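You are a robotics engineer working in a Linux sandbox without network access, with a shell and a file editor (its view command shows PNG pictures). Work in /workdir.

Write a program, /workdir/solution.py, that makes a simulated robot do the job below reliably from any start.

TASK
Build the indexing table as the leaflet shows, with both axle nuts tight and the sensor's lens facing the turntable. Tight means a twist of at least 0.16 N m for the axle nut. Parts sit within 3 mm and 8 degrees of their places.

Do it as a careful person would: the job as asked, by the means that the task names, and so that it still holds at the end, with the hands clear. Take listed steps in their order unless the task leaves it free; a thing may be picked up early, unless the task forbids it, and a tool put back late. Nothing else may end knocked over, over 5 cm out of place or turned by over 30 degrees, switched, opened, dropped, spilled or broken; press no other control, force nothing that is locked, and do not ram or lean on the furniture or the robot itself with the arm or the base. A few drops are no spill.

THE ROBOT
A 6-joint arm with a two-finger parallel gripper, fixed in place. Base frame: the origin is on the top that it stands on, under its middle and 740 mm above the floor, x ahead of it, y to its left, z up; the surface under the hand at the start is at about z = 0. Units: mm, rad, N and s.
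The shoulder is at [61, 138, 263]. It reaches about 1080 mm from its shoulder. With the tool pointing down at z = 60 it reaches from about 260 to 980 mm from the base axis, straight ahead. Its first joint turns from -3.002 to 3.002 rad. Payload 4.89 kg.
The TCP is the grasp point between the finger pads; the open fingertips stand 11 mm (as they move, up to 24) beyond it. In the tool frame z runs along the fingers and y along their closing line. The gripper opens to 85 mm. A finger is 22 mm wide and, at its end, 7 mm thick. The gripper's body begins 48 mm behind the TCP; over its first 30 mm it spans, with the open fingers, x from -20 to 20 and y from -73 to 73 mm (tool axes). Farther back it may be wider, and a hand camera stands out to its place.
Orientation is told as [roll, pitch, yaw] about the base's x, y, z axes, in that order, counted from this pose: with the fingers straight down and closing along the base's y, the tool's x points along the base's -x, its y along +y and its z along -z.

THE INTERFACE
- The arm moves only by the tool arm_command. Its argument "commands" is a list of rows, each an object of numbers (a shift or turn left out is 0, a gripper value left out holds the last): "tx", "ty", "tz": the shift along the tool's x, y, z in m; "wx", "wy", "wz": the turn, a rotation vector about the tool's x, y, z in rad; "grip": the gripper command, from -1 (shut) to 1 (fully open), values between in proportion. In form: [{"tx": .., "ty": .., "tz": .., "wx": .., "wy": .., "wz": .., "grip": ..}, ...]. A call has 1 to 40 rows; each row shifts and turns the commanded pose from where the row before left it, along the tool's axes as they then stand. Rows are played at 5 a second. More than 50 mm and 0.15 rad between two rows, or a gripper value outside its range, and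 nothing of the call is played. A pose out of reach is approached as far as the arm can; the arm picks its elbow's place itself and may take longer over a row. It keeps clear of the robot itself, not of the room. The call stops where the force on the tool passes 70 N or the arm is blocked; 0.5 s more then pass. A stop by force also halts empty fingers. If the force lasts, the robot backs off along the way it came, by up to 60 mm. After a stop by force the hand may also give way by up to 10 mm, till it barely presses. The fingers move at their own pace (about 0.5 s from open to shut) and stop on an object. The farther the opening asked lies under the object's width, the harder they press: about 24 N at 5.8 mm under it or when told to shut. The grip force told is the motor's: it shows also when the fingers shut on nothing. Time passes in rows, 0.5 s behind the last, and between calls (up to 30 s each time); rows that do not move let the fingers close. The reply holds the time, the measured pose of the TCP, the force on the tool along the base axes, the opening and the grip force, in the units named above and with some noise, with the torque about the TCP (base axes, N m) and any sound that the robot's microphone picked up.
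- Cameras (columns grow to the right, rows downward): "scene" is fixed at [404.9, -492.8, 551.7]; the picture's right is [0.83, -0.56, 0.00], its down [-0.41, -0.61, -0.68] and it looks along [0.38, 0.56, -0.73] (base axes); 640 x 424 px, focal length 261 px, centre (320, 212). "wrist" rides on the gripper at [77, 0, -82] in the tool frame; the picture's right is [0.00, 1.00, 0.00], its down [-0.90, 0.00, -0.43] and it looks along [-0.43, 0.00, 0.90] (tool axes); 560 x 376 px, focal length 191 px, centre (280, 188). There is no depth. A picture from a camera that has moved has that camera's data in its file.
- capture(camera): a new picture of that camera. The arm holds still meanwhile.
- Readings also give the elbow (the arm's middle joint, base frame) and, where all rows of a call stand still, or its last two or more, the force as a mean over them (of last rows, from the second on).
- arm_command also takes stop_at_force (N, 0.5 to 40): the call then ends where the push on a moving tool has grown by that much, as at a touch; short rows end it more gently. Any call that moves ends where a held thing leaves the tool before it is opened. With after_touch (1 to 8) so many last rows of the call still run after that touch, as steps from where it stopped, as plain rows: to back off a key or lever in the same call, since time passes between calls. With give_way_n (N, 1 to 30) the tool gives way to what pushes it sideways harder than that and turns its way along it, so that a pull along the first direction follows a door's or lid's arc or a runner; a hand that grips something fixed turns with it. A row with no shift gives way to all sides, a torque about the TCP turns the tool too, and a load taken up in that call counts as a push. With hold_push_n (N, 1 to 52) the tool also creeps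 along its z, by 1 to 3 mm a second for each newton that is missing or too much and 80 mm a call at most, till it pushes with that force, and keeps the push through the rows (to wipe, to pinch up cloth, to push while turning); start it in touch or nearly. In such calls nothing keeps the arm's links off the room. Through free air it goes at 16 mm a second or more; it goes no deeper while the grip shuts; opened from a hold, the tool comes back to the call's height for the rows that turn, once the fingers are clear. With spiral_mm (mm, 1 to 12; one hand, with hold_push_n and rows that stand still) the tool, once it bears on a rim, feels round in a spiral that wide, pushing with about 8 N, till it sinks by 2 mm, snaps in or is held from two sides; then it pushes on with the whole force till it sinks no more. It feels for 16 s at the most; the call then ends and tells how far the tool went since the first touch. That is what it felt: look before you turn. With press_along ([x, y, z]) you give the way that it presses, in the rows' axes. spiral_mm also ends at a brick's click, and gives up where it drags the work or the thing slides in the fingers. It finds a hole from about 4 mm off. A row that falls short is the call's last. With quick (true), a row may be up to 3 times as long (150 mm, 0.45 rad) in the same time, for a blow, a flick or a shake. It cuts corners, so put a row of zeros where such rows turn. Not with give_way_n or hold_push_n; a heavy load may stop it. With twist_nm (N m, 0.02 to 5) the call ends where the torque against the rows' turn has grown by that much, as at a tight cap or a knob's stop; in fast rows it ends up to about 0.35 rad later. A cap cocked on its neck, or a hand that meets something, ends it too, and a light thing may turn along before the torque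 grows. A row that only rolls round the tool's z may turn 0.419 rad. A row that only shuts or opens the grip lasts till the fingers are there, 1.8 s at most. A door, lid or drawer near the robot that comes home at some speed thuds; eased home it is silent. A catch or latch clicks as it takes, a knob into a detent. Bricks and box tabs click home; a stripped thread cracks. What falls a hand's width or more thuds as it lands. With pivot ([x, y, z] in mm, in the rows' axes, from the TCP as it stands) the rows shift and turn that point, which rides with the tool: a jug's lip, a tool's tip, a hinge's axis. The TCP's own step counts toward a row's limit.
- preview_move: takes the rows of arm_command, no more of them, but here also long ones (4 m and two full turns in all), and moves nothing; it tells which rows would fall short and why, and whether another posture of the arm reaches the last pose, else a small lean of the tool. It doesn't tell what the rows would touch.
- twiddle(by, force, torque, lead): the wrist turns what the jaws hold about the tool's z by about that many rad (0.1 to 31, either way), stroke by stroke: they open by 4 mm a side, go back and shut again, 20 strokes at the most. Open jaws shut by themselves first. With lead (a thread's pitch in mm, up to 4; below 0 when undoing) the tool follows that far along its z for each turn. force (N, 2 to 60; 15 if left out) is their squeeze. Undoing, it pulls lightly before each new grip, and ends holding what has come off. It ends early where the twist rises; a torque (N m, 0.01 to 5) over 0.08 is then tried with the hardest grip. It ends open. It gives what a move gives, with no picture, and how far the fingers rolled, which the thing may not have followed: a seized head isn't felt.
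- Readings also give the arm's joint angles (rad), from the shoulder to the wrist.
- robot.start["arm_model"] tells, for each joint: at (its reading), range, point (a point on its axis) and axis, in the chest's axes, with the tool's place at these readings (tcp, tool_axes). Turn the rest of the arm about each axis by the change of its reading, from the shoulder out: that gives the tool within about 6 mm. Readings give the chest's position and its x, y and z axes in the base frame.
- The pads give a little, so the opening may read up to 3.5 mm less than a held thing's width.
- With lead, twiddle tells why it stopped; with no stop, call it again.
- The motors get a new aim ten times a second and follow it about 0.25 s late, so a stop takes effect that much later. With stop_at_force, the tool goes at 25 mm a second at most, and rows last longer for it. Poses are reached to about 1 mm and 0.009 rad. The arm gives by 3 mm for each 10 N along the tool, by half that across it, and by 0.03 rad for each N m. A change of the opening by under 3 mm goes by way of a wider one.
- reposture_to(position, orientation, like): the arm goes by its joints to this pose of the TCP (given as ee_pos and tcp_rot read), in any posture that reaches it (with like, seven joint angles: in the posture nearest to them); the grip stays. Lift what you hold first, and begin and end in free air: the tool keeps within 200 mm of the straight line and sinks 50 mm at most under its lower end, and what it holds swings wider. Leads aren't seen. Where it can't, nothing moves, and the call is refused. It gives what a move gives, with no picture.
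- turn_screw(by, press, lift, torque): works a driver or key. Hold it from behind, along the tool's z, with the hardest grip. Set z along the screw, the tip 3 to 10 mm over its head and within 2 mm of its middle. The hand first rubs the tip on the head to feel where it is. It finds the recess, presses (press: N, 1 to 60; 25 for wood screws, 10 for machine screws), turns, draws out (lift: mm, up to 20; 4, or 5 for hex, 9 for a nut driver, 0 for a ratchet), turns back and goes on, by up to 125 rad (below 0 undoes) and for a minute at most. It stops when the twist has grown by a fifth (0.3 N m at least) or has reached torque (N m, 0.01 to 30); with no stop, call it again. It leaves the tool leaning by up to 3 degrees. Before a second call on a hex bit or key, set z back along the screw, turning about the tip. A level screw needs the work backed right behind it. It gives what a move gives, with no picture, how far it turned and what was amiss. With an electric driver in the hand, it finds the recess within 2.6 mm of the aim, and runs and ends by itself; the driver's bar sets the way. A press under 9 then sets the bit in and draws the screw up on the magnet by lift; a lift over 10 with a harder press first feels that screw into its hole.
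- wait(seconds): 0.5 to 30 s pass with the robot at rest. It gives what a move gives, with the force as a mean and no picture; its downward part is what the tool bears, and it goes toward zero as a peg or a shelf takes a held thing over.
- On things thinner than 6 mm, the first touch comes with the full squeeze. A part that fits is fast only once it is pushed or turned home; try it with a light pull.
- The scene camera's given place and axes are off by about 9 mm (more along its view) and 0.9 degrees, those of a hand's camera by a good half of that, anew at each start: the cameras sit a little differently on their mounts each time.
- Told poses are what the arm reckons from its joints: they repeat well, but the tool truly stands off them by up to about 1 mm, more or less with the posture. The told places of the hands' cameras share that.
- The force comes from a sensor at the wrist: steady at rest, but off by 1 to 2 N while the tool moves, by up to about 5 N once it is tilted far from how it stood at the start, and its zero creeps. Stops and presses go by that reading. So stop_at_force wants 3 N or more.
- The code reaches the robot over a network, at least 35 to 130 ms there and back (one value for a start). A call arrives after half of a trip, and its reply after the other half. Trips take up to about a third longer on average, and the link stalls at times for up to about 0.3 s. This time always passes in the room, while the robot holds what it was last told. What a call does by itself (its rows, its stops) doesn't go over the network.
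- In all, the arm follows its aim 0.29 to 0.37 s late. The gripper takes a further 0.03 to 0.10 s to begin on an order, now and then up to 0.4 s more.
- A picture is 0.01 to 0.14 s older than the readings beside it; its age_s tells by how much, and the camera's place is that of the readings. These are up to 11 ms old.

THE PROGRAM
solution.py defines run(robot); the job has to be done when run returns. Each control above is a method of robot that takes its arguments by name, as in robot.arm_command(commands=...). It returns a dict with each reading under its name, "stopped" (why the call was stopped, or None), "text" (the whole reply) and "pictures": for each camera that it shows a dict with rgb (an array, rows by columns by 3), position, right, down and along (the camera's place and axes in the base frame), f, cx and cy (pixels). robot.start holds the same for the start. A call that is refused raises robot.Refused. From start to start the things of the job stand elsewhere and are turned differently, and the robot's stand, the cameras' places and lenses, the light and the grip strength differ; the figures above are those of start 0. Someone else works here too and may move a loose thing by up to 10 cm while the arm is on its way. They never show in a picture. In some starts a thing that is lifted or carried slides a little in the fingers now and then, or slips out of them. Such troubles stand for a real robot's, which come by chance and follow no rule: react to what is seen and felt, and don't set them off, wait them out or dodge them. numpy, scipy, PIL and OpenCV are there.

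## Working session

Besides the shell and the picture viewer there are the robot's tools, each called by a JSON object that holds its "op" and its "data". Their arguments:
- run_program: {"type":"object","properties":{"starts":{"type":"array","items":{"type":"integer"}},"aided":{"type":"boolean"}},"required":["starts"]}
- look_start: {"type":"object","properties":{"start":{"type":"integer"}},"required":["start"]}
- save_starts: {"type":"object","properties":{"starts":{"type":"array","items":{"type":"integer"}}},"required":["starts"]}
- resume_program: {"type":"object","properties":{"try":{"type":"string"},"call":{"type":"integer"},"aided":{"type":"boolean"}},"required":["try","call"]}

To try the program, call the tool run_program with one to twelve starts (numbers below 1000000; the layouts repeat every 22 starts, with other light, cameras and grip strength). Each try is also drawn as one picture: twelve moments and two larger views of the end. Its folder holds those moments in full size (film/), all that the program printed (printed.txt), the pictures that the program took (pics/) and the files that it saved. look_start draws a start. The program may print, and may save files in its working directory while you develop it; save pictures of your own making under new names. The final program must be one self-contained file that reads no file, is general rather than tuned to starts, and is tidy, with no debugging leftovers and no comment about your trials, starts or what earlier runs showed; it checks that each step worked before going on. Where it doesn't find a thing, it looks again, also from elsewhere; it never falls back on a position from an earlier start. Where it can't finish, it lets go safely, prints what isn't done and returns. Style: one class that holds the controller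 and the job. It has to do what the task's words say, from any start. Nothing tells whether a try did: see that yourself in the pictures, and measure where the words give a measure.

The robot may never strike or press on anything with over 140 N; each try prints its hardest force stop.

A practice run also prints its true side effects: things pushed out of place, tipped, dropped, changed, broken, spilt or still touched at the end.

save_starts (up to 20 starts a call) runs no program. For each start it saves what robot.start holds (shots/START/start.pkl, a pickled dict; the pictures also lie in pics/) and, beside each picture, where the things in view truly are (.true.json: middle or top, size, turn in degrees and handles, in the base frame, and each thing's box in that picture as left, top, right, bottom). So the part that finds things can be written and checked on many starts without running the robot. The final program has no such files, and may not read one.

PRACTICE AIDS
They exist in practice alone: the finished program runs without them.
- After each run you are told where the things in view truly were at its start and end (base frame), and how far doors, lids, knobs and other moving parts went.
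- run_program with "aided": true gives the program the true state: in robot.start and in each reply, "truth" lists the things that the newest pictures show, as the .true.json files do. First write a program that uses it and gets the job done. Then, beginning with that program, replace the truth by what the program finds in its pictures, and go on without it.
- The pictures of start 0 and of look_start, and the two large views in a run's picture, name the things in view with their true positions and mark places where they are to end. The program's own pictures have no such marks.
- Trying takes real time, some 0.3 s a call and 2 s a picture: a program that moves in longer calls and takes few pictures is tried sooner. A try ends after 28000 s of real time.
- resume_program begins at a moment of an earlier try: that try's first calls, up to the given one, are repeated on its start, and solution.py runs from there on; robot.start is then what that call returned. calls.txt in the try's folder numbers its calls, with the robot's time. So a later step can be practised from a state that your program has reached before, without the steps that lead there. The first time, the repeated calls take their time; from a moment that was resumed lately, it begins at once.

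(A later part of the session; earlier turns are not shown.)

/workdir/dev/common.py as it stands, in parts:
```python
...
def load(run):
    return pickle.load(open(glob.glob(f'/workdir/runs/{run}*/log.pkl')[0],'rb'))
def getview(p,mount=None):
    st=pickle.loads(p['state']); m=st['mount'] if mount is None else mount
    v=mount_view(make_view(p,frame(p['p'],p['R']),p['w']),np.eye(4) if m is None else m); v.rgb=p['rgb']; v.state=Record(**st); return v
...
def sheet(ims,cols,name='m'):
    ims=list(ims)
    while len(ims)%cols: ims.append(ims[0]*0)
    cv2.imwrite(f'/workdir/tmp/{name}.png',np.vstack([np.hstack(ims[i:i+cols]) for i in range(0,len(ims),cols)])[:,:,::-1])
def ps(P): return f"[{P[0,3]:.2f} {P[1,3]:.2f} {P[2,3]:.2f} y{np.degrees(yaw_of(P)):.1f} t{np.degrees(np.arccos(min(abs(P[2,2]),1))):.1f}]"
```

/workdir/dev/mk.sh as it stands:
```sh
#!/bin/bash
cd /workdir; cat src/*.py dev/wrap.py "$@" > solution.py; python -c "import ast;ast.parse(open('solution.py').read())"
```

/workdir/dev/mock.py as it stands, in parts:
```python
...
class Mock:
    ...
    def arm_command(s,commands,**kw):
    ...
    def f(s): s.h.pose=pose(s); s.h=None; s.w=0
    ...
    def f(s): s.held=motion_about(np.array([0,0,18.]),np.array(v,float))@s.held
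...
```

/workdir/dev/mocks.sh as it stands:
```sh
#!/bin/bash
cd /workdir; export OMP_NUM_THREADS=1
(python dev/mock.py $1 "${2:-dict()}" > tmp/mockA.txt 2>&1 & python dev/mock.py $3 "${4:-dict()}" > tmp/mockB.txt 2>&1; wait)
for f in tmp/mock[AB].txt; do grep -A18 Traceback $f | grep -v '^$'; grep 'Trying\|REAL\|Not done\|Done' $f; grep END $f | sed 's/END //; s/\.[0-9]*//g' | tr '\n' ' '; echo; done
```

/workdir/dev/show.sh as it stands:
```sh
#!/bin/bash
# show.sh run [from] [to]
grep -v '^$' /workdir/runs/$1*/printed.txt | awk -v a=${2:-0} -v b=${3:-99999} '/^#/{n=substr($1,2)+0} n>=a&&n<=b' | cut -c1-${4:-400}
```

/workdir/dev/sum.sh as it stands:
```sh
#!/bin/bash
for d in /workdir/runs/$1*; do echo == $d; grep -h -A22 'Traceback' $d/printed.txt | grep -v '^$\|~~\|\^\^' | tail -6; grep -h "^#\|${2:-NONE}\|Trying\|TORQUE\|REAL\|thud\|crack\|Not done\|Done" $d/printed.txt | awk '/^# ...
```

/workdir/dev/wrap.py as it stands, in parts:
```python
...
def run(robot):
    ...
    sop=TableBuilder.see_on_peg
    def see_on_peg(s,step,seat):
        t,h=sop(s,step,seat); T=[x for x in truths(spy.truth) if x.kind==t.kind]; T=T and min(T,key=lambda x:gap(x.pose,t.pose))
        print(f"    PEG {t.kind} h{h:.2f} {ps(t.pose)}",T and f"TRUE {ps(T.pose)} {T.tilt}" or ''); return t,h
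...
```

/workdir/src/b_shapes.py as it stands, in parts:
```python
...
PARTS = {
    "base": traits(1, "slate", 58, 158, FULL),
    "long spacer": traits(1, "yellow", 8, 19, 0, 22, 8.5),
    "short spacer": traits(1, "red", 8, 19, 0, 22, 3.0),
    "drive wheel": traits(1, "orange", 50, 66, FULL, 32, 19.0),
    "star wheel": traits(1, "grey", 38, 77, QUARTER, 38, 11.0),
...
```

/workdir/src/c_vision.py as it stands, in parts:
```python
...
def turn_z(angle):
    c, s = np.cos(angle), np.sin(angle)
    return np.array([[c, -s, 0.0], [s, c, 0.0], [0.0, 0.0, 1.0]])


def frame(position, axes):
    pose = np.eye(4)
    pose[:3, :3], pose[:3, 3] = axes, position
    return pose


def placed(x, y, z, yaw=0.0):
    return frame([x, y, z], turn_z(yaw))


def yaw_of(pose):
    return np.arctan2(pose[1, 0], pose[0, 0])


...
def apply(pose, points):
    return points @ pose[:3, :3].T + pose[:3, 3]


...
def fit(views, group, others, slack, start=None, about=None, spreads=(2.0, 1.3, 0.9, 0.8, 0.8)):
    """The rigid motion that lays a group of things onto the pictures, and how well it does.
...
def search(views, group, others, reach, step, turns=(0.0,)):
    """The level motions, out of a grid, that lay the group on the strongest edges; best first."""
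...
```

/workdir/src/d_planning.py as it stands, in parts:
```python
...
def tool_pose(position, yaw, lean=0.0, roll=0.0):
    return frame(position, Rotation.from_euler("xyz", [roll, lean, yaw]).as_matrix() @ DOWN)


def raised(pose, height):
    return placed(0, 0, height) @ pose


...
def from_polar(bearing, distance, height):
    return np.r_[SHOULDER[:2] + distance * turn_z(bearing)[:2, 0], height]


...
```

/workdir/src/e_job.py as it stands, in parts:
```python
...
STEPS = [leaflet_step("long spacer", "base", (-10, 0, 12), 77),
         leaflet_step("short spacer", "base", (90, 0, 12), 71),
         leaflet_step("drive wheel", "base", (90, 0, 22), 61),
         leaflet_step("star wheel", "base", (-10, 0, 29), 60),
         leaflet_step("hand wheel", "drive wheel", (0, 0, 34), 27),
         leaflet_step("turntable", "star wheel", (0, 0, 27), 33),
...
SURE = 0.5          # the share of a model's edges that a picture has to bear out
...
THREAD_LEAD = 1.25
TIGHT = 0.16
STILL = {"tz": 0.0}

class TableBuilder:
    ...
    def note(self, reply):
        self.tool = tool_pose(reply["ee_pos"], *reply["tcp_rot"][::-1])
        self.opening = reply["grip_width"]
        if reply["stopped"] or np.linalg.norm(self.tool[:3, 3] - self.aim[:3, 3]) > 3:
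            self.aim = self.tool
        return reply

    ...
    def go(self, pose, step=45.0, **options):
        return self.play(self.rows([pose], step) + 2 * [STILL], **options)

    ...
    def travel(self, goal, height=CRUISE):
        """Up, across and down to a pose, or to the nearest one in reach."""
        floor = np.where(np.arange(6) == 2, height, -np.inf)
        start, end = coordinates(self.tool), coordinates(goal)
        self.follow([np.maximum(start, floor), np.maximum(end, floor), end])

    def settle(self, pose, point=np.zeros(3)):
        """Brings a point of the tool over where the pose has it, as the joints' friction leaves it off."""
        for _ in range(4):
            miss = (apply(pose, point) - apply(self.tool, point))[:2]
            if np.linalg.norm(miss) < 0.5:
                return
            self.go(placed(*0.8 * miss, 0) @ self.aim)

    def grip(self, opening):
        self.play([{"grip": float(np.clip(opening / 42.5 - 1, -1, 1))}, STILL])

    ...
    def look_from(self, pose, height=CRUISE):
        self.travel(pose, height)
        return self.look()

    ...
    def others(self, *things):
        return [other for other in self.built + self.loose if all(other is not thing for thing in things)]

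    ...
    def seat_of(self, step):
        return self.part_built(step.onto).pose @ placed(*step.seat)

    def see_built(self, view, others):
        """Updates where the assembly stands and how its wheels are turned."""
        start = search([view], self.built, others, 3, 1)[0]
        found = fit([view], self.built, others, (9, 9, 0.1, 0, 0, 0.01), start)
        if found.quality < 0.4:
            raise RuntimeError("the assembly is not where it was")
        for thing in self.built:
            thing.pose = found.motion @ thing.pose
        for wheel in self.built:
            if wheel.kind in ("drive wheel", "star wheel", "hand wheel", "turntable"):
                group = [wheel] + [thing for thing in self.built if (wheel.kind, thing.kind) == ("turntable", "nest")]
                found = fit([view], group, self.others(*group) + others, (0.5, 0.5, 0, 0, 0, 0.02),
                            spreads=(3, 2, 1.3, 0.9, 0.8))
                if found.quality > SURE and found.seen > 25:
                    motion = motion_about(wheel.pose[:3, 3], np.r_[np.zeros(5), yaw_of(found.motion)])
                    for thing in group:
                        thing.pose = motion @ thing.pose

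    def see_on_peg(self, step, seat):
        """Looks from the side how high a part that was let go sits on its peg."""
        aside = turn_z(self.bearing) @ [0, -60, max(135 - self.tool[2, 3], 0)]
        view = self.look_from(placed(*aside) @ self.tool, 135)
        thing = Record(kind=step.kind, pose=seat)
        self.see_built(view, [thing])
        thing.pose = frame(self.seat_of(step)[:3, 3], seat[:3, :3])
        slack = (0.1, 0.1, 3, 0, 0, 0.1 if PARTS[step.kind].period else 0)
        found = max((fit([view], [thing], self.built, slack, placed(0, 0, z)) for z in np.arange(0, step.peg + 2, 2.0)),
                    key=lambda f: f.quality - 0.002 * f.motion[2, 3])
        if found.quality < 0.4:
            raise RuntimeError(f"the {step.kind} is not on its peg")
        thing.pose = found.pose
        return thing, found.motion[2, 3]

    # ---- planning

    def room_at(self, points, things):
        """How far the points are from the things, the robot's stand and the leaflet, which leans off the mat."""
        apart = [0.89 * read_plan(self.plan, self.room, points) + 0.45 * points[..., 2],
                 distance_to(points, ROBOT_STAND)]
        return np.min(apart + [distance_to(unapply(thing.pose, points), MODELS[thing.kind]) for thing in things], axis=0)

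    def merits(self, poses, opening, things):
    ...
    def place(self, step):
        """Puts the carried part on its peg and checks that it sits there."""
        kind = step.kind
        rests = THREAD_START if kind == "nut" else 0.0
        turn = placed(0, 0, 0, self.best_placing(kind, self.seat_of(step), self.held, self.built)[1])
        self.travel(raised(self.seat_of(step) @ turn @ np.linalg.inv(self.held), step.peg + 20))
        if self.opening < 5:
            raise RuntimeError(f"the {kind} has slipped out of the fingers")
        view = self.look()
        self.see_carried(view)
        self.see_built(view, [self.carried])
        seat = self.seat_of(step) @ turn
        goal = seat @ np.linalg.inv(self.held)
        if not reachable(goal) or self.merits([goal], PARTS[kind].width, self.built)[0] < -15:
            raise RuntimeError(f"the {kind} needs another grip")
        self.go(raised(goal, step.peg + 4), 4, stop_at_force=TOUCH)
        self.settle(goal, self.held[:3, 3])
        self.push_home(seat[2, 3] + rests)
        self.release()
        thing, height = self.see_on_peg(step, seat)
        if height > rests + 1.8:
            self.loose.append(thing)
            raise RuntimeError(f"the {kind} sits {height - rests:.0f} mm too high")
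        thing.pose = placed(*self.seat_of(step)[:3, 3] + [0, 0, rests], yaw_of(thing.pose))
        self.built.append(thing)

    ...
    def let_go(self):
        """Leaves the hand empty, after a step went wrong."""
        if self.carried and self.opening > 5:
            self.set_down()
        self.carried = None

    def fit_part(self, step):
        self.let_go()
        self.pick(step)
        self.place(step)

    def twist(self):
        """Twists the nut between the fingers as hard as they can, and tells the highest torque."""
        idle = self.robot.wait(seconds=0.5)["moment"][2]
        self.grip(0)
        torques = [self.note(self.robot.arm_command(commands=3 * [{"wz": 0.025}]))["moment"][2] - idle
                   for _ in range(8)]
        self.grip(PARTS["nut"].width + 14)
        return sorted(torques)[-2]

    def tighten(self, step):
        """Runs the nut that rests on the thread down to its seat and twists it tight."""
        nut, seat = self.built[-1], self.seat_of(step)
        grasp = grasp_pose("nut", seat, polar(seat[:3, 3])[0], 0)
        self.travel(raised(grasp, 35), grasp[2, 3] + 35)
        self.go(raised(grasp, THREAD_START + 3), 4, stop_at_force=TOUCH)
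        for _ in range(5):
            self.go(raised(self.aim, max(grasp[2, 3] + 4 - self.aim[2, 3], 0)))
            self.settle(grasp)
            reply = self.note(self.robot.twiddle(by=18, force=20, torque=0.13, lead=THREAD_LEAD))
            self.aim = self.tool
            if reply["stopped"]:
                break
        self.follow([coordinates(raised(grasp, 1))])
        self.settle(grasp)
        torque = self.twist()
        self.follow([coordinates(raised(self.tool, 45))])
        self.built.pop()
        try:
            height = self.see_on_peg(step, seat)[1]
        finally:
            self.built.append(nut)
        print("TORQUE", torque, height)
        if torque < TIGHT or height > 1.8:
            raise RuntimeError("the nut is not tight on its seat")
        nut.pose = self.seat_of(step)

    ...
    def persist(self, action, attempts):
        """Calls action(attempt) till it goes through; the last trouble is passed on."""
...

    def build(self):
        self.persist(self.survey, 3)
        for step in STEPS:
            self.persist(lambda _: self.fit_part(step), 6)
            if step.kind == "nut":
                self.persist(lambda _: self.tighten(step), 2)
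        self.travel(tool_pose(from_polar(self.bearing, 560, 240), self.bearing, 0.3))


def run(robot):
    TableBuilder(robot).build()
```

```bash
cd /workdir; python - <<'E'
import re
p='src/e_job.py'; s=open(p).read()
a=s.index('    def see_on_peg'); b=s.index('    # ---- planning')
s=s[:a]+'''    def see_on_peg(self, step, seat, rests=0.0):
        """Looks how much too high a part sits on its peg; in doubt, from a second and third side too."""
        over = raised(self.tool, max(135 - self.tool[2, 3], 0))
        slack = (0.3, 0.3, 3, 0, 0, 0.1 if PARTS[step.kind].period else 0)
        thing, views = Record(kind=step.kind, pose=seat), []
        for aside in ([0, -60, 0], [-50, 0, 10], [50, -10, 10]):
            views.append(self.look_from(placed(*turn_z(self.bearing) @ aside) @ over, 135))
            self.see_built(views, [thing])
            thing.pose = frame(self.seat_of(step)[:3, 3], seat[:3, :3])
            found = max((fit(views, [thing], self.built, slack, placed(0, 0, z)) for z in range(0, step.peg + 2, 2)),
                        key=lambda f: f.quality - 0.002 * f.motion[2, 3])
            excess = found.motion[2, 3] - rests
            if found.quality > SURE and excess < 1.5:
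                break
        if found.quality < 0.35:
            raise RuntimeError(f"the {step.kind} is not on its peg")
        thing.pose = found.pose
        return thing, excess

'''+s[b:]
s=s.replace('''    def see_built(self, view, others):''','''    def see_built(self, views, others):''')
s=s.replace('''search([view], self.built, others, 3, 1)[0]
        found = fit([view], self.built,''','''search(views, self.built, others, 3, 1)[0]
        found = fit(views, self.built,''')
s=s.replace('found = fit([view], group, self.others(*group)','found = fit(views, group, self.others(*group)')
s=s.replace('self.see_built(view, [self.carried])','self.see_built([view], [self.carried])')
s=s.replace('''        thing, height = self.see_on_peg(step, seat)
        if height > rests + 1.8:
            self.loose.append(thing)
            raise RuntimeError(f"the {kind} sits {height - rests:.0f} mm too high")''','''        thing, excess = self.see_on_peg(step, seat, rests)
        if excess > SEATED:
            self.loose.append(thing)
            raise RuntimeError(f"the {kind} sits {excess:.0f} mm too high")''')
s=s.replace('TIGHT = 0.16\n','TIGHT = 0.16        # N m\nSEATED = 2.3        # how far over its seat a part may seem to be\n')
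s=s.replace('height = self.see_on_peg(step, seat)[1]','excess = self.see_on_peg(step, seat)[1]').replace('torque, height)','torque, excess)').replace('or height > 1.8','or excess > SEATED')
s=s.replace('force=20, torque=0.13','force=20, torque=0.2').replace('for _ in range(5):\n            self.go(raised(self.aim, max(','for _ in range(4):\n            self.go(raised(self.aim, max(')
s=s.replace('''        torques = [self.note(self.robot.arm_command(commands=3 * [{"wz": 0.025}]))["moment"][2] - idle
                   for _ in range(8)]
        self.grip(PARTS["nut"].width + 14)
        return sorted(torques)[-2]''','''        torques = [0.0, 0.0]
        while len(torques) < 18 and sorted(torques)[-2] < 1.3 * TIGHT:
            torques.append(self.note(self.robot.arm_command(commands=3 * [{"wz": 0.025}]))["moment"][2] - idle)
        self.grip(PARTS["nut"].width + 14)
        return sorted(torques)[-2]''')
a=s.index('    def build(self)'); b=s.index('def run(robot)')
s=s[:a]+'''    def withdraw(self):
        self.let_go()
        self.travel(tool_pose(from_polar(self.bearing, 560, 240), self.bearing, 0.3))

    def build(self):
        left = list(STEPS)
        try:
            self.persist(self.survey, 3)
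            for step in STEPS:
                self.persist(lambda _: self.fit_part(step), 6)
                if step.kind == "nut":
                    self.persist(lambda _: self.tighten(step), 2)
                left.remove(step)
            print("Done: the indexing table is built.")
        except (RuntimeError, self.robot.Refused) as trouble:
            print(f"Not done: {', '.join(step.kind for step in left)}, because {trouble}.")
        try:
            self.persist(lambda _: self.withdraw(), 3)
        except (RuntimeError, self.robot.Refused) as trouble:
            print(f"The hand is not clear, because {trouble}.")


'''+s[b:]
open(p,'w').write(s)
E
sed -i 's/def see_on_peg(s,step,seat):/def see_on_peg(s,*a):/; s/sop(s,step,seat)/sop(s,*a)/' dev/wrap.py
dev/mocks.sh 5 "" 6 ""; dev/mk.sh
```

```text
Done: the indexing table is built.
REAL 21.84067940711975 calls 263
base [-0 0 0 y-0 t0] short spacer [91 -0 12 y104 t0] long spacer [-10 0 12 y-170 t0] drive wheel [91 0 22 y-0 t0] star wheel [-9 0 29 y-90 t0] turntable [-9 -0 56 y179 t0] hand wheel [91 0 56 y179 t0] nest [41 0 62 y-50 t0] nest [-59 0 62 y70 t0] nest [-8 50 62 y-37 t0] nest [-9 -50 62 y-18 t0] sensor [-112 0 62 y-0 t0] nut [-8 0 77 y53 t0] nut [91 0 71 y-92 t0] 
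Done: the indexing table is built.
REAL 22.187122106552124 calls 263
base [0 0 0 y0 t0] short spacer [90 -0 12 y-110 t0] long spacer [-10 0 12 y76 t0] drive wheel [90 -0 22 y-0 t0] star wheel [-9 -0 29 y89 t0] turntable [-10 -0 56 y-0 t0] hand wheel [89 -0 56 y-90 t0] nest [-10 -50 62 y35 t0] nest [-60 -0 62 y-4 t0] nest [-10 49 62 y54 t0] nest [40 -0 62 y-171 t0] sensor [-111 -0 62 y-1 t0] nut [-9 -0 77 y-142 t0] nut [90 -0 71 y-108 t0] 
```

{"op": "run_program", "data": {"starts": [5,6,7,8,9,10,11,12], "aided": true}}

```text
start 5: the program ran to its end; ended at 857 s after 318 calls; force stops 0; side effects: none; picture: runs/014_start5/film.png
truly, at the start (base frame, mm): indexer base middle [104.0, 528.0, 45.0], turned -96.0 degrees; short spacer middle [323.0, 503.0, 5.0], turned -16.0 degrees; long spacer middle [156.0, 883.0, 9.0], turned 100.0 degrees; drive wheel middle [30.0, 856.0, 24.0], turned 172.0 degrees; star wheel middle [245.0, 193.0, 23.0], turned 117.0 degrees; turntable middle [19.0, 231.0, 10.0], turned 102.0 degrees; hand wheel middle [187.0, 741.0, 7.0], turned 1.0 degrees; workpiece nest middle [189.0, 321.0, 8.0], turned -170.0 degrees; workpiece nest middle [-39.0, 537.0, 8.0], turned -49.0 degrees; workpiece nest middle [247.0, 478.0, 8.0], turned -82.0 degrees; workpiece nest middle [302.0, 690.0, 8.0], turned -48.0 degrees; optical sensor middle [78.0, 744.0, 14.0], turned -42.0 degrees; axle nut middle [252.0, 590.0, 7.0], turned -43.0 degrees; axle nut middle [249.0, 756.0, 7.0], turned -174.0 degrees; leaflet middle [-196.0, 432.0, 133.0], turned 92.0 degrees
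truly, at the end (base frame, mm): indexer base middle [103.0, 527.0, 45.0], turned -96.0 degrees; drive wheel middle [93.0, 426.0, 46.0], turned -97.0 degrees; star wheel middle [105.0, 537.0, 52.0], turned 173.0 degrees; turntable middle [105.0, 537.0, 66.0], turned 82.0 degrees; hand wheel middle [94.0, 438.0, 63.0], turned 83.0 degrees; workpiece nest middle [98.0, 488.0, 70.0], turned -148.0 degrees; workpiece nest middle [112.0, 587.0, 70.0], turned -27.0 degrees; workpiece nest middle [154.0, 530.0, 70.0], turned -135.0 degrees; workpiece nest middle [56.0, 544.0, 70.0], turned -70.0 degrees; optical sensor middle [115.0, 636.0, 76.0], turned -96.0 degrees; axle nut middle [104.0, 537.0, 84.0], turned -30.0 degrees; axle nut middle [94.0, 438.0, 78.0], turned -179.0 degrees; leaflet middle [-196.0, 432.0, 133.0], turned 92.0 degrees

start 6: the program ran to its end; ended at 789 s after 292 calls; force stops 0; side effects: none; picture: runs/014_start6/film.png
truly, at the start (base frame, mm): indexer base middle [89.0, 480.0, 45.0], turned 90.0 degrees; short spacer middle [-64.0, 586.0, 5.0], turned -5.0 degrees; long spacer middle [276.0, 788.0, 9.0], turned -179.0 degrees; drive wheel middle [66.0, 699.0, 24.0], turned 6.0 degrees; star wheel middle [242.0, 183.0, 23.0], turned 129.0 degrees; turntable middle [8.0, 198.0, 10.0], turned 92.0 degrees; hand wheel middle [220.0, 824.0, 7.0], turned -44.0 degrees; workpiece nest middle [239.0, 359.0, 8.0], turned 126.0 degrees; workpiece nest middle [302.0, 474.0, 8.0], turned 56.0 degrees; workpiece nest middle [275.0, 650.0, 8.0], turned -155.0 degrees; workpiece nest middle [286.0, 571.0, 8.0], turned -111.0 degrees; optical sensor middle [-43.0, 447.0, 14.0], turned 141.0 degrees; axle nut middle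 [183.0, 703.0, 7.0], turned -44.0 degrees; axle nut middle [-38.0, 703.0, 7.0], turned 5.0 degrees; leaflet middle [-202.0, 481.0, 133.0], turned 91.0 degrees
truly, at the end (base frame, mm): indexer base middle [89.0, 480.0, 45.0], turned 90.0 degrees; drive wheel middle [89.0, 582.0, 46.0], turned 90.0 degrees; star wheel middle [89.0, 470.0, 52.0], turned -180.0 degrees; turntable middle [89.0, 470.0, 66.0], turned 91.0 degrees; hand wheel middle [88.0, 571.0, 63.0], turned 0.0 degrees; workpiece nest middle [139.0, 471.0, 70.0], turned 127.0 degrees; workpiece nest middle [89.0, 421.0, 70.0], turned 87.0 degrees; workpiece nest middle [39.0, 470.0, 70.0], turned 146.0 degrees; workpiece nest middle [88.0, 521.0, 70.0], turned -95.0 degrees; optical sensor middle [88.0, 370.0, 76.0], turned 90.0 degrees; axle nut middle [89.0, 470.0, 84.0], turned -37.0 degrees; axle nut middle [89.0, 570.0, 78.0], turned -9.0 degrees; leaflet middle [-202.0, 481.0, 133.0], turned 91.0 degrees

start 7: the program ran to its end; ended at 831 s after 313 calls; force stops 0; side effects: none; picture: runs/014_start7/film.png
truly, at the start (base frame, mm): indexer base middle [480.0, 95.0, 45.0], turned 0.0 degrees; short spacer middle [769.0, -28.0, 5.0], turned -129.0 degrees; long spacer middle [677.0, 237.0, 9.0], turned 50.0 degrees; drive wheel middle [815.0, 110.0, 24.0], turned -30.0 degrees; star wheel middle [218.0, -37.0, 23.0], turned -11.0 degrees; turntable middle [230.0, 160.0, 10.0], turned 25.0 degrees; hand wheel middle [762.0, -92.0, 7.0], turned -38.0 degrees; workpiece nest middle [590.0, -33.0, 8.0], turned -167.0 degrees; workpiece nest middle [425.0, -56.0, 8.0], turned 64.0 degrees; workpiece nest middle [506.0, -42.0, 8.0], turned 4.0 degrees;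 workpiece nest middle [517.0, -117.0, 8.0], turned -36.0 degrees; optical sensor middle [662.0, 144.0, 14.0], turned -154.0 degrees; axle nut middle [825.0, -11.0, 7.0], turned -12.0 degrees; axle nut middle [664.0, -17.0, 7.0], turned 6.0 degrees
truly, at the end (base frame, mm): indexer base middle [480.0, 95.0, 45.0], turned 0.0 degrees; drive wheel middle [581.0, 95.0, 46.0], turned 0.0 degrees; star wheel middle [470.0, 95.0, 52.0], turned 0.0 degrees; turntable middle [470.0, 95.0, 66.0], turned 1.0 degrees; hand wheel middle [570.0, 95.0, 63.0], turned 0.0 degrees; workpiece nest middle [471.0, 45.0, 70.0], turned 149.0 degrees; workpiece nest middle [469.0, 146.0, 70.0], turned 35.0 degrees; workpiece nest middle [520.0, 97.0, 70.0], turned 35.0 degrees; workpiece nest middle [420.0, 94.0, 70.0], turned 25.0 degrees; optical sensor middle [369.0, 95.0, 76.0], turned 0.0 degrees; axle nut middle [570.0, 95.0, 78.0], turned -12.0 degrees; axle nut middle [470.0, 95.0, 84.0], turned 6.0 degrees; leaflet middle [553.0, 395.0, 133.0], turned 3.0 degrees

start 8: the program ran to its end; ended at 838 s after 309 calls; force stops 0; side effects: none; picture: runs/014_start8/film.png
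truly, at the start (base frame, mm): indexer base middle [205.0, 480.0, 45.0], turned 90.0 degrees; short spacer middle [397.0, 708.0, 5.0], turned 102.0 degrees; long spacer middle [365.0, 637.0, 9.0], turned -112.0 degrees; drive wheel middle [122.0, 752.0, 24.0], turned 1.0 degrees; star wheel middle [354.0, 198.0, 23.0], turned 119.0 degrees; turntable middle [151.0, 189.0, 10.0], turned 97.0 degrees; hand wheel middle [387.0, 867.0, 7.0], turned -67.0 degrees; workpiece nest middle [384.0, 329.0, 8.0], turned 79.0 degrees; workpiece nest middle [342.0, 444.0, 8.0], turned 117.0 degrees; workpiece nest middle [346.0, 534.0, 8.0], turned 159.0 degrees; workpiece nest middle [315.0, 702.0, 8.0], turned 144.0 degrees; optical sensor middle [92.0, 388.0, 14.0], turned 46.0 degrees; axle nut middle [98.0, 595.0, 7.0], turned 179.0 degrees; axle nut middle [421.0, 465.0, 7.0], turned 150.0 degrees; leaflet middle [-99.0, 478.0, 133.0], turned 96.0 degrees
truly, at the end (base frame, mm): indexer base middle [205.0, 480.0, 45.0], turned 90.0 degrees; drive wheel middle [205.0, 581.0, 46.0], turned 90.0 degrees; turntable middle [204.0, 470.0, 66.0], turned 90.0 degrees; hand wheel middle [205.0, 570.0, 63.0], turned -90.0 degrees; workpiece nest middle [204.0, 420.0, 70.0], turned 124.0 degrees; workpiece nest middle [254.0, 470.0, 70.0], turned 116.0 degrees; workpiece nest middle [204.0, 520.0, 70.0], turned 158.0 degrees; workpiece nest middle [155.0, 470.0, 70.0], turned 69.0 degrees; optical sensor middle [204.0, 369.0, 76.0], turned 90.0 degrees; axle nut middle [205.0, 470.0, 84.0], turned -148.0 degrees; axle nut middle [205.0, 570.0, 78.0], turned -131.0 degrees; leaflet middle [-99.0, 478.0, 133.0], turned 96.0 degrees

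start 9: the program ran to its end; ended at 898 s after 332 calls; force stops 0; side effects: none; picture: runs/014_start9/film.png
truly, at the start (base frame, mm): indexer base middle [191.0, 477.0, 45.0], turned 89.0 degrees; short spacer middle [301.0, 469.0, 5.0], turned -66.0 degrees; long spacer middle [117.0, 670.0, 9.0], turned -35.0 degrees; drive wheel middle [137.0, 863.0, 24.0], turned 33.0 degrees; star wheel middle [334.0, 233.0, 23.0], turned 127.0 degrees; turntable middle [145.0, 191.0, 10.0], turned 98.0 degrees; hand wheel middle [321.0, 800.0, 7.0], turned 13.0 degrees; workpiece nest middle [437.0, 461.0, 8.0], turned 105.0 degrees; workpiece nest middle [338.0, 370.0, 8.0], turned 76.0 degrees; workpiece nest middle [257.0, 729.0, 8.0], turned -81.0 degrees; workpiece nest middle [416.0, 627.0, 8.0], turned 178.0 degrees; optical sensor middle [42.0, 507.0, 14.0], turned -24.0 degrees; axle nut middle [313.0, 647.0, 7.0], turned 74.0 degrees; axle nut middle [186.0, 664.0, 7.0], turned -164.0 degrees; leaflet middle [-101.0, 467.0, 133.0], turned 89.0 degrees
truly, at the end (base frame, mm): indexer base middle [190.0, 477.0, 45.0], turned 89.0 degrees; drive wheel middle [192.0, 579.0, 46.0], turned 89.0 degrees; turntable middle [191.0, 468.0, 66.0], turned 90.0 degrees; hand wheel middle [192.0, 567.0, 63.0], turned -1.0 degrees; workpiece nest middle [190.0, 418.0, 70.0], turned 0.0 degrees; workpiece nest middle [241.0, 468.0, 70.0], turned 75.0 degrees; workpiece nest middle [191.0, 518.0, 70.0], turned -51.0 degrees; workpiece nest middle [140.0, 468.0, 70.0], turned -168.0 degrees; optical sensor middle [188.0, 368.0, 76.0], turned 88.0 degrees; axle nut middle [192.0, 567.0, 78.0], turned 94.0 degrees; axle nut middle [190.0,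 467.0, 84.0], turned -31.0 degrees; leaflet middle [-101.0, 467.0, 133.0], turned 89.0 degrees

start 10: the program ran to its end; ended at 919 s after 342 calls; force stops 0; side effects: none; picture: runs/014_start10/film.png
truly, at the start (base frame, mm): indexer base middle [503.0, -136.0, 45.0], turned -4.0 degrees; short spacer middle [545.0, 17.0, 5.0], turned 128.0 degrees; long spacer middle [529.0, -260.0, 9.0], turned -78.0 degrees; drive wheel middle [839.0, -34.0, 24.0], turned 53.0 degrees; star wheel middle [241.0, -219.0, 23.0], turned 4.0 degrees; turntable middle [248.0, -23.0, 10.0], turned 14.0 degrees; hand wheel middle [840.0, -214.0, 7.0], turned -20.0 degrees; workpiece nest middle [205.0, -340.0, 8.0], turned 91.0 degrees; workpiece nest middle [627.0, -264.0, 8.0], turned -20.0 degrees; workpiece nest middle [626.0, 52.0, 8.0], turned -30.0 degrees; workpiece nest middle [384.0, 0.0, 8.0], turned 177.0 degrees; optical sensor middle [703.0, 39.0, 14.0], turned -12.0 degrees; axle nut middle [462.0, -291.0, 7.0], turned -49.0 degrees; axle nut middle [658.0, -332.0, 7.0], turned 79.0 degrees; leaflet middle [405.0, 208.0, 133.0], turned 2.0 degrees
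truly, at the end (base frame, mm): indexer base middle [503.0, -135.0, 45.0], turned -4.0 degrees; drive wheel middle [604.0, -143.0, 46.0], turned -5.0 degrees; star wheel middle [493.0, -135.0, 52.0], turned 86.0 degrees; turntable middle [494.0, -135.0, 66.0], turned -5.0 degrees; hand wheel middle [593.0, -143.0, 63.0], turned -5.0 degrees; workpiece nest middle [444.0, -131.0, 70.0], turned 161.0 degrees; workpiece nest middle [543.0, -139.0, 70.0], turned -10.0 degrees; workpiece nest middle [490.0, -184.0, 70.0], turned -95.0 degrees; workpiece nest middle [498.0, -85.0, 70.0], turned 157.0 degrees; optical sensor middle [393.0, -127.0, 76.0], turned -5.0 degrees; axle nut middle [493.0, -134.0, 84.0], turned -14.0 degrees; axle nut middle [593.0, -142.0, 78.0], turned 145.0 degrees; leaflet middle [405.0, 208.0, 133.0], turned 2.0 degrees

start 11: the program ran to its end; ended at 851 s after 308 calls; force stops 0; side effects: none; picture: runs/014_start11/film.png
truly, at the start (base frame, mm): indexer base middle [172.0, 485.0, 45.0], turned 91.0 degrees; short spacer middle [301.0, 521.0, 5.0], turned -172.0 degrees; long spacer middle [72.0, 636.0, 9.0], turned 97.0 degrees; drive wheel middle [204.0, 757.0, 24.0], turned -177.0 degrees; star wheel middle [365.0, 253.0, 23.0], turned 101.0 degrees; turntable middle [120.0, 214.0, 10.0], turned 98.0 degrees; hand wheel middle [231.0, 877.0, 7.0], turned 30.0 degrees; workpiece nest middle [419.0, 392.0, 8.0], turned 179.0 degrees; workpiece nest middle [320.0, 598.0, 8.0], turned -149.0 degrees; workpiece nest middle [332.0, 457.0, 8.0], turned 113.0 degrees; workpiece nest middle [395.0, 726.0, 8.0], turned 156.0 degrees; optical sensor middle [52.0, 522.0, 14.0], turned 131.0 degrees; axle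 nut middle [152.0, 863.0, 7.0], turned -143.0 degrees; axle nut middle [327.0, 696.0, 7.0], turned -144.0 degrees; leaflet middle [-103.0, 504.0, 133.0], turned 95.0 degrees
truly, at the end (base frame, mm): indexer base middle [172.0, 485.0, 45.0], turned 91.0 degrees; drive wheel middle [171.0, 586.0, 46.0], turned 90.0 degrees; turntable middle [172.0, 474.0, 66.0], turned 90.0 degrees; hand wheel middle [172.0, 574.0, 63.0], turned 0.0 degrees; workpiece nest middle [171.0, 424.0, 70.0], turned -121.0 degrees; workpiece nest middle [172.0, 524.0, 70.0], turned -134.0 degrees; workpiece nest middle [222.0, 474.0, 70.0], turned 113.0 degrees; workpiece nest middle [122.0, 475.0, 70.0], turned 141.0 degrees; optical sensor middle [173.0, 375.0, 76.0], turned 91.0 degrees; axle nut middle [171.0, 575.0, 78.0], turned -153.0 degrees; axle nut middle [172.0, 475.0, 84.0], turned -137.0 degrees; leaflet middle [-103.0, 504.0, 133.0], turned 95.0 degrees

start 12: the program ran to its end; ended at 1048 s after 455 calls; force stops 0; side effects: none; picture: runs/014_start12/film.png
truly, at the start (base frame, mm): indexer base middle [480.0, 95.0, 45.0], turned 0.0 degrees; short spacer middle [727.0, -38.0, 5.0], turned -51.0 degrees; long spacer middle [711.0, -99.0, 9.0], turned 173.0 degrees; drive wheel middle [773.0, 126.0, 24.0], turned 11.0 degrees; star wheel middle [229.0, -24.0, 23.0], turned 7.0 degrees; turntable middle [232.0, 158.0, 10.0], turned 10.0 degrees; hand wheel middle [657.0, -45.0, 7.0], turned -178.0 degrees; workpiece nest middle [398.0, -42.0, 8.0], turned 30.0 degrees; workpiece nest middle [289.0, -137.0, 8.0], turned -106.0 degrees; workpiece nest middle [505.0, -110.0, 8.0], turned 142.0 degrees; workpiece nest middle [505.0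, 238.0, 8.0], turned -103.0 degrees; optical sensor middle [430.0, 204.0, 14.0], turned 75.0 degrees; axle nut middle [649.0, 30.0, 7.0], turned 142.0 degrees; axle nut middle [505.0, -36.0, 7.0], turned 149.0 degrees; leaflet middle [479.0, 394.0, 133.0], turned 1.0 degrees
truly, at the end (base frame, mm): indexer base middle [480.0, 95.0, 45.0], turned 0.0 degrees; drive wheel middle [581.0, 95.0, 46.0], turned 0.0 degrees; star wheel middle [470.0, 95.0, 52.0], turned 0.0 degrees; turntable middle [470.0, 95.0, 66.0], turned 1.0 degrees; hand wheel middle [570.0, 95.0, 63.0], turned 180.0 degrees; workpiece nest middle [469.0, 144.0, 70.0], turned 2.0 degrees; workpiece nest middle [420.0, 94.0, 70.0], turned -34.0 degrees; workpiece nest middle [471.0, 44.0, 70.0], turned -96.0 degrees; workpiece nest middle [520.0, 95.0, 70.0], turned -132.0 degrees; axle nut middle [570.0, 95.0, 78.0], turned 161.0 degrees; axle nut middle [470.0, 95.0, 84.0], turned 179.0 degrees; leaflet middle [479.0, 394.0, 133.0], turned 1.0 degrees
```

```bash
cd /workdir; dev/sum.sh 014
```

```text
== /workdir/runs/014_start10
#27 Trying again: the long spacer is not between the fingers.
#30 Trying again: the long spacer is no longer where it was.
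#188 TORQUE 0.21 0.27213018110581677
#246 TORQUE 0.19 -0.7969234538841764
#341 Done: the indexing table is built.
#342 REAL 770.7633664608002 calls 342
== /workdir/runs/014_start11
#27 Trying again: the long spacer is not between the fingers.
#30 Trying again: the long spacer is no longer where it was.
#175 TORQUE 0.22 0.4793218590822318
#215 TORQUE 0.26 0.479130729235084
#307 Done: the indexing table is built.
#308 REAL 632.9988529682159 calls 308
== /workdir/runs/014_start12
#68 Trying again: the drive wheel is not between the fingers.
#71 Trying again: the drive wheel is no longer where it was.
#180 TORQUE 0.27 -0.9284286273820744
#223 TORQUE 0.24000000000000002 -0.19700726551484973
#319 Trying again: the sensor is not on its peg.
#346 Trying again: the sensor is not to be seen.
#373 Trying again: the sensor is not to be seen.
#400 Trying again: the sensor is not to be seen.
#427 Trying again: the sensor is not to be seen.
#454 Not done: sensor, because the sensor is not to be seen.
#455 REAL 771.4918069839478 calls 455
== /workdir/runs/014_start5
#69 Trying again: the drive wheel is not between the fingers.
#72 Trying again: the drive wheel is no longer where it was.
#185 TORQUE 0.25 -0.5780801595837303
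#232 TORQUE 0.29 0.405276638571932
#317 Done: the indexing table is built.
#318 REAL 713.6747305393219 calls 318
== /workdir/runs/014_start6
#169 TORQUE 0.22 -0.8061165935046283
#207 TORQUE 0.23 -0.8789334277450132
#291 Done: the indexing table is built.
#292 REAL 667.8337392807007 calls 292
== /workdir/runs/014_start7
#177 TORQUE 0.3 -1.0950479892985774
#221 TORQUE 0.27999999999999997 -0.550286993337077
#312 Done: the indexing table is built.
#313 REAL 692.9100661277771 calls 313
== /workdir/runs/014_start8
#65 Trying again: the arm did not get to its goal.
#182 TORQUE 0.28 -0.2525202794765934
#223 TORQUE 0.27999999999999997 -0.495176396859573
#308 Done: the indexing table is built.
#309 REAL 634.4862105846405 calls 309
== /workdir/runs/014_start9
#51 Trying again: the arm did not get to its goal.
#84 Trying again: the drive wheel is not between the fingers.
#87 Trying again: the drive wheel is no longer where it was.
#201 TORQUE 0.29 1.3778124836665198
#243 TORQUE 0.25 0.28522889946591795
#331 Done: the indexing table is built.
#332 REAL 668.05038022995 calls 332
```

```bash
cd /workdir; dev/show.sh 014_start12 298 319 260 | grep -v 'FIT see_built [dsht]'; echo; dev/show.sh 014_start8 62 68 260; echo; dev/show.sh 014_start9 47 54 260
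```

```text
#298 t807 go<pick<fit_part n12 {'stop_at_force': 7.0} p[430.5, 204.4, 35.6] r[-0.005, 0.239, 1.337] F[-0.7, 0.5, -0.7] M0.02 w39.5 g0.1 
#299 PIC 64 look<pick<fit_part
    FIT pick sensor q0.78 n97 [429.77 202.88 -2.84 y75.1 t0.0] d[-0.09 -0.05 -0.76] dy-1.6 TRUE [429.48 202.07 0.00 y75.0 t0.0] 0
    FIT pick sensor q0.80 n53 [429.77 202.88 -2.84 y75.1 t0.0] d[-0.09 -0.05 -0.76] dy-1.6 TRUE [429.48 202.07 0.00 y75.0 t0.0] 0
#300 t808 grip<pick<fit_part n2  p[430.5, 204.4, 35.7] r[-0.005, 0.239, 1.337] F[-0.4, 0.5, -0.6] M0.0 w23.9 g40.0 
#301 t810 go<pick<fit_part n5  p[430.3, 204.6, 60.6] r[0.002, 0.241, 1.339] F[-0.3, 1.2, -0.8] M0.0 w23.9 g40.0 
#302 t814 follow<travel<place n16  p[369.4, 94.2, 134.2] r[-0.005, 0.238, 0.03] F[-0.8, 0.7, -0.3] M0.01 w23.9 g39.7 
#303 PIC 65 look<place<fit_part
    FIT see_carried sensor q0.93 n41 [379.58 94.47 88.05 y1.4 t14.5] d[11.44  0.31 -7.25] dy1.3 TRUE [367.00 93.93 98.00 y2.0 t0.0] 0
    FIT see_built base q0.71 n121 [479.67 94.40 -1.31 y-0.3 t0.0] d[-0.41  0.16  0.  ] dy-0.2 TRUE [480.00 95.00 0.00 y0.0 t0.0] 0
#304 t816 go<place<fit_part n4 {'stop_at_force': 7.0} p[369.5, 95.3, 127.1] r[-0.003, 0.484, 0.003] F[-0.9, 2.2, -1.1] M0.09 w23.9 g39.7 
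#305 t818 go<push_home<place n14 {'stop_at_force': 7.0} p[369.5, 95.1, 115.0] r[-0.003, 0.484, 0.003] F[-0.6, 1.4, -0.2] M0.05 w23.9 g39.7 stopped in row 9: the force on the tool changed by as much as was aske
#306 t836 push_home<place<fit_part n5 {'spiral_mm': 3, 'hold_push_n': 9, 'press_along': [-0.4653234515428496, 0.0026554181620270885, 0.8851367319226073]} p[366.8, 93.6, 114.6] r[-0.003, 0.48, -0.001] F[0.6, -0.4, 8.1] M0.05 w23.9 g39.2 
    TEXT mean force: [-0.67, 1.43, 6.93] | moment: [-0.22, -0.03, 0.05] | joints allow a turn about the tool's z of: [3.142, -2.967] | the tool went since the first touch: [-2.7, -1.6, -0.1]
#307 t837 go<push_home<place n8 {'stop_at_force': 7.0} p[366.0, 93.9, 114.8] r[-0.001, 0.482, 0.002] F[0.4, 1.7, 1.0] M0.04 w23.9 g38.9 stopped in row 3: the force on the tool changed by as much as was aske
#308 t841 push_home<place<fit_part n16 {'hold_push_n': 9, 'press_along': [-0.46355224064633865, 0.0008860694433763947, 0.886069148019894]} p[365.7, 94.1, 114.5] r[0.002, 0.487, 0.0] F[0.6, 1.6, 8.9] M0.06 w23.9 g39.8 
    TEXT moment: [-0.18, 0.09, 0.06] | joints allow a turn about the tool's z of: [3.142, -2.967]
#309 t842 go<push_home<place n8 {'stop_at_force': 7.0} p[365.8, 94.0, 114.7] r[0.002, 0.487, 0.0] F[0.1, 1.9, 2.5] M0.07 w23.9 g39.8 stopped in row 4: the force on the tool changed by as much as was aske
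#310 t851 push_home<place<fit_part n5 {'spiral_mm': 3, 'hold_push_n': 9, 'press_along': [-0.46797677575091534, -0.0017674803490030846, 0.8837389961809954]} p[359.7, 94.6, 104.9] r[-0.005, 0.515, 0.007] F[-1.6, 1.0, 0.6] M0.02 w23.9 g40.0 stopped in row 5: it s
    TEXT mean force: [-1.01, 1.61, 5.74] | moment: [-0.14, -0.03, 0.02] | joints allow a turn about the tool's z of: [3.142, -2.967] | the tool went since the first touch: [-5.9, 0.7, -9.8] | stopped in row 5: it sank and bears again, or is held from two sides
#311 t852 go<push_home<place n3 {'stop_at_force': 7.0} p[359.6, 94.6, 104.9] r[-0.005, 0.515, 0.007] F[-1.5, 1.5, 0.4] M0.05 w23.9 g39.8 
#312 t853 grip<release<place n2  p[359.4, 94.7, 103.8] r[-0.005, 0.515, 0.007] F[-0.7, 1.8, -0.8] M0.09 w34.4 g0.1 
#313 t855 follow<release<place n4  p[358.9, 94.8, 149.4] r[-0.005, 0.515, 0.007] F[-0.8, 1.3, -1.8] M0.05 w34.4 g0.0 
#314 t856 follow<travel<look_from n4  p[359.1, 34.3, 149.1] r[-0.005, 0.515, 0.007] F[0.0, 1.4, -0.7] M0.05 w34.4 g0.1 
#315 PIC 66 look<look_from<see_on_peg
    FIT see_built base q0.92 n75 [480.04 94.31 -1.31 y-0.1 t0.0] d[ 0.37 -0.09 -0.  ] dy0.1 TRUE [480.00 95.00 0.00 y0.0 t0.0] 0
#316 t858 follow<travel<look_from n4  p[308.6, 94.7, 159.2] r[-0.005, 0.515, 0.007] F[-0.5, 1.7, -1.6] M0.08 w34.4 g0.0 
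#317 PIC 67 look<look_from<see_on_peg
    FIT see_built base q0.91 n78 [479.97 94.40 -1.31 y-0.1 t0.0] d[-0.07  0.09 -0.  ] dy0.1 TRUE [480.00 95.00 0.00 y0.0 t0.0] 0
#318 t860 follow<travel<look_from n5  p[408.0, 85.1, 159.9] r[-0.005, 0.515, 0.007] F[-0.6, 1.9, -1.0] M0.08 w34.4 g0.0 
#319 PIC 68 look<look_from<see_on_peg
    FIT see_built base q0.77 n287 [479.86 94.37 -1.31 y-0.1 t0.0] d[-0.11 -0.03  0.  ] dy-0.1 TRUE [480.00 95.00 0.00 y0.0 t0.0] 0
Trying again: the sensor is not on its peg.

#62 PIC 19 look<pick<fit_part
    FIT pick drive wheel q0.85 n215 [110.23 751.40 -0.82 y0.8 t0.0] d[ 0.17  0.08 -0.05] dy-0.1 TRUE [110.60 751.80 0.00 y1.0 t0.0] 0
    FIT pick drive wheel q0.84 n88 [110.23 751.40 -0.82 y0.8 t0.0] d[ 0.17  0.08 -0.05] dy-0.1 TRUE [110.60 751.80 0.00 y1.0 t0.0] 0
#63 t132 grip<pick<fit_part n2  p[109.9, 750.5, 41.6] r[-0.004, -0.005, 0.412] F[-0.8, 0.1, 0.4] M0.01 w31.5 g42.5 
#64 t134 go<pick<fit_part n5  p[109.9, 750.3, 66.2] r[-0.004, -0.005, 0.412] F[-0.3, -0.2, -1.4] M-0.01 w31.5 g42.5 
#65 t136 follow<travel<place n17  p[144.3, 699.8, 150.2] r[0.002, -0.004, 0.859] F[-0.8, -0.4, 0.1] M-0.03 w0.0 g31.8 stopped in row 8: the held thing left the tool; the commanded pose is 
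Trying again: the arm did not get to its goal.
#66 t138 follow<travel<overview n7  p[273.0, 645.3, 239.7] r[0.004, 0.298, 1.244] F[0.6, 0.5, -0.3] M0.01 w0.0 g32.1 
#67 t139 grip<overview<find n2  p[273.0, 645.2, 239.6] r[0.003, 0.298, 1.247] F[0.7, 0.5, -0.3] M-0.01 w85.2 g0.1 
#68 PIC 20 look<overview<find

#47 t96 go<pick<fit_part n13 {'stop_at_force': 7.0} p[300.8, 469.2, 24.7] r[0.004, 0.003, 0.588] F[0.0, -0.3, 0.3] M0.02 w37.6 g0.1 
#48 PIC 15 look<pick<fit_part
    FIT pick short spacer q0.88 n108 [301.20 469.12 -2.07 y-0.0 t0.0] d[ 0.16  0.08 -0.1 ] dy0.0 TRUE [301.00 469.00 0.00 y-66.0 t0.0] 0
    FIT pick short spacer q0.80 n55 [301.20 469.12 -2.07 y-0.0 t0.0] d[ 0.16  0.08 -0.1 ] dy0.0 TRUE [301.00 469.00 0.00 y-66.0 t0.0] 0
#49 t97 grip<pick<fit_part n2  p[300.8, 469.2, 24.8] r[0.004, 0.003, 0.588] F[0.1, -0.3, 0.4] M0.02 w22.1 g38.2 
#50 t99 go<pick<fit_part n5  p[300.6, 469.1, 49.6] r[0.004, 0.003, 0.588] F[0.1, -0.1, -0.2] M-0.02 w0.0 g30.7 
#51 t100 follow<travel<place n10  p[300.6, 469.2, 49.6] r[0.004, 0.003, 0.588] F[0.0, -0.2, 0.2] M0.01 w0.0 g30.6 stopped in row 1: the held thing left the tool; the commanded pose is 
Trying again: the arm did not get to its goal.
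#52 t103 follow<travel<overview n11  p[241.0, 654.8, 240.3] r[0.0, 0.3, 1.302] F[-0.3, -1.1, 0.0] M0.0 w0.0 g31.3 
#53 t104 grip<overview<find n2  p[241.1, 654.7, 239.2] r[0.0, 0.302, 1.3] F[-0.2, -0.7, 0.2] M0.01 w85.1 g0.1 
#54 PIC 16 look<overview<find
```

View /workdir/runs/014_start12/film.png

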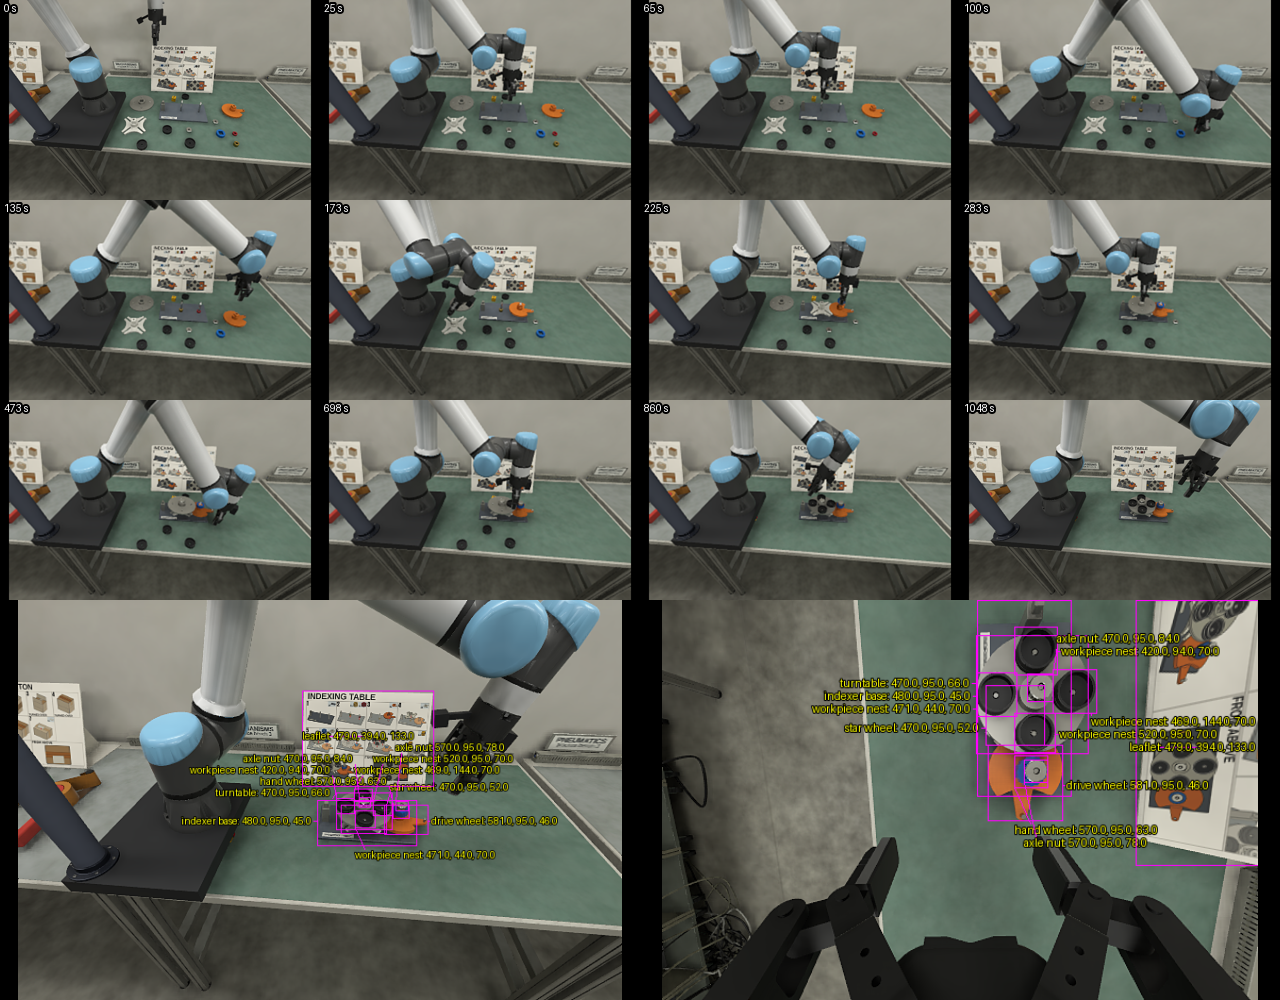

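```bash
cd /workdir; cat > tmp/a.py <<'E'
exec(open('/workdir/dev/common.py').read())
L=load('014_start12')
ims=[]
for i in range(63,len(L)):
    print(i,L[i]['name'],[(t['centre'],t['yaw'],t['tilt'],t['size']) for t in L[i]['truth'] if 'sensor' in t['name']]) if i<78 else 0
for i in (65,66,67,68,71,72):
    ims.append(L[i]['rgb'])
sheet(ims,2)
v=getview(L[65]); t=v.state.carried; t.pose=v.tool@v.state.held; print(ps(t.pose))
part=PARTS['sensor']; pads = placed(*apply(t.pose, np.array([0, 0, part.grip_low + 5])), yaw_of(v.tool))
b=fit([v],[t],[],(3,3,3,.005,.1,.1),about=pads); print(b.quality,ps(b.pose))
b=fit([v],[t],[],(3,3,.25,0,.006,.1),about=pads); print(b.quality,ps(b.pose))
E
python tmp/a.py
```

```text
63 look<pick<fit_part [([430.0, 204.0, 14.0], 75.0, 0, [28.0, 24.0, 28.0])]
64 look<pick<fit_part [([430.0, 204.0, 14.0], 75.0, 0, [28.0, 24.0, 28.0])]
65 look<place<fit_part [([369.0, 94.0, 113.0], 2.0, 0, [28.0, 24.0, 28.0])]
66 look<look_from<see_on_peg [([109.0, 12.0, 12.0], -5.0, 90, [28.0, 24.0, 28.0])]
67 look<look_from<see_on_peg [([109.0, 12.0, 12.0], -5.0, 90, [28.0, 24.0, 28.0])]
68 look<look_from<see_on_peg [([109.0, 12.0, 12.0], -5.0, 90, [28.0, 24.0, 28.0])]
69 look<overview<find [([109.0, 12.0, 12.0], -5.0, 90, [28.0, 24.0, 28.0])]
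70 look<look_from<overview [([109.0, 12.0, 12.0], -5.0, 90, [28.0, 24.0, 28.0])]
71 look<look_from<overview [([109.0, 12.0, 12.0], -5.0, 90, [28.0, 24.0, 28.0])]
72 look<look_from<overview [([109.0, 12.0, 12.0], -5.0, 90, [28.0, 24.0, 28.0])]
73 look<overview<find [([109.0, 12.0, 12.0], -5.0, 90, [28.0, 24.0, 28.0])]
74 look<look_from<overview [([109.0, 12.0, 12.0], -5.0, 90, [28.0, 24.0, 28.0])]
75 look<look_from<overview [([109.0, 12.0, 12.0], -5.0, 90, [28.0, 24.0, 28.0])]
76 look<look_from<overview [([109.0, 12.0, 12.0], -5.0, 90, [28.0, 24.0, 28.0])]
77 look<overview<find [([109.0, 12.0, 12.0], -5.0, 90, [28.0, 24.0, 28.0])]
[367.80 93.96 95.67 y0.2 t0.1]
0.8863636363636364 [369.52 94.02 97.04 y1.0 t3.8]
0.6454545454545454 [368.33 94.00 95.68 y0.8 t0.1]
```

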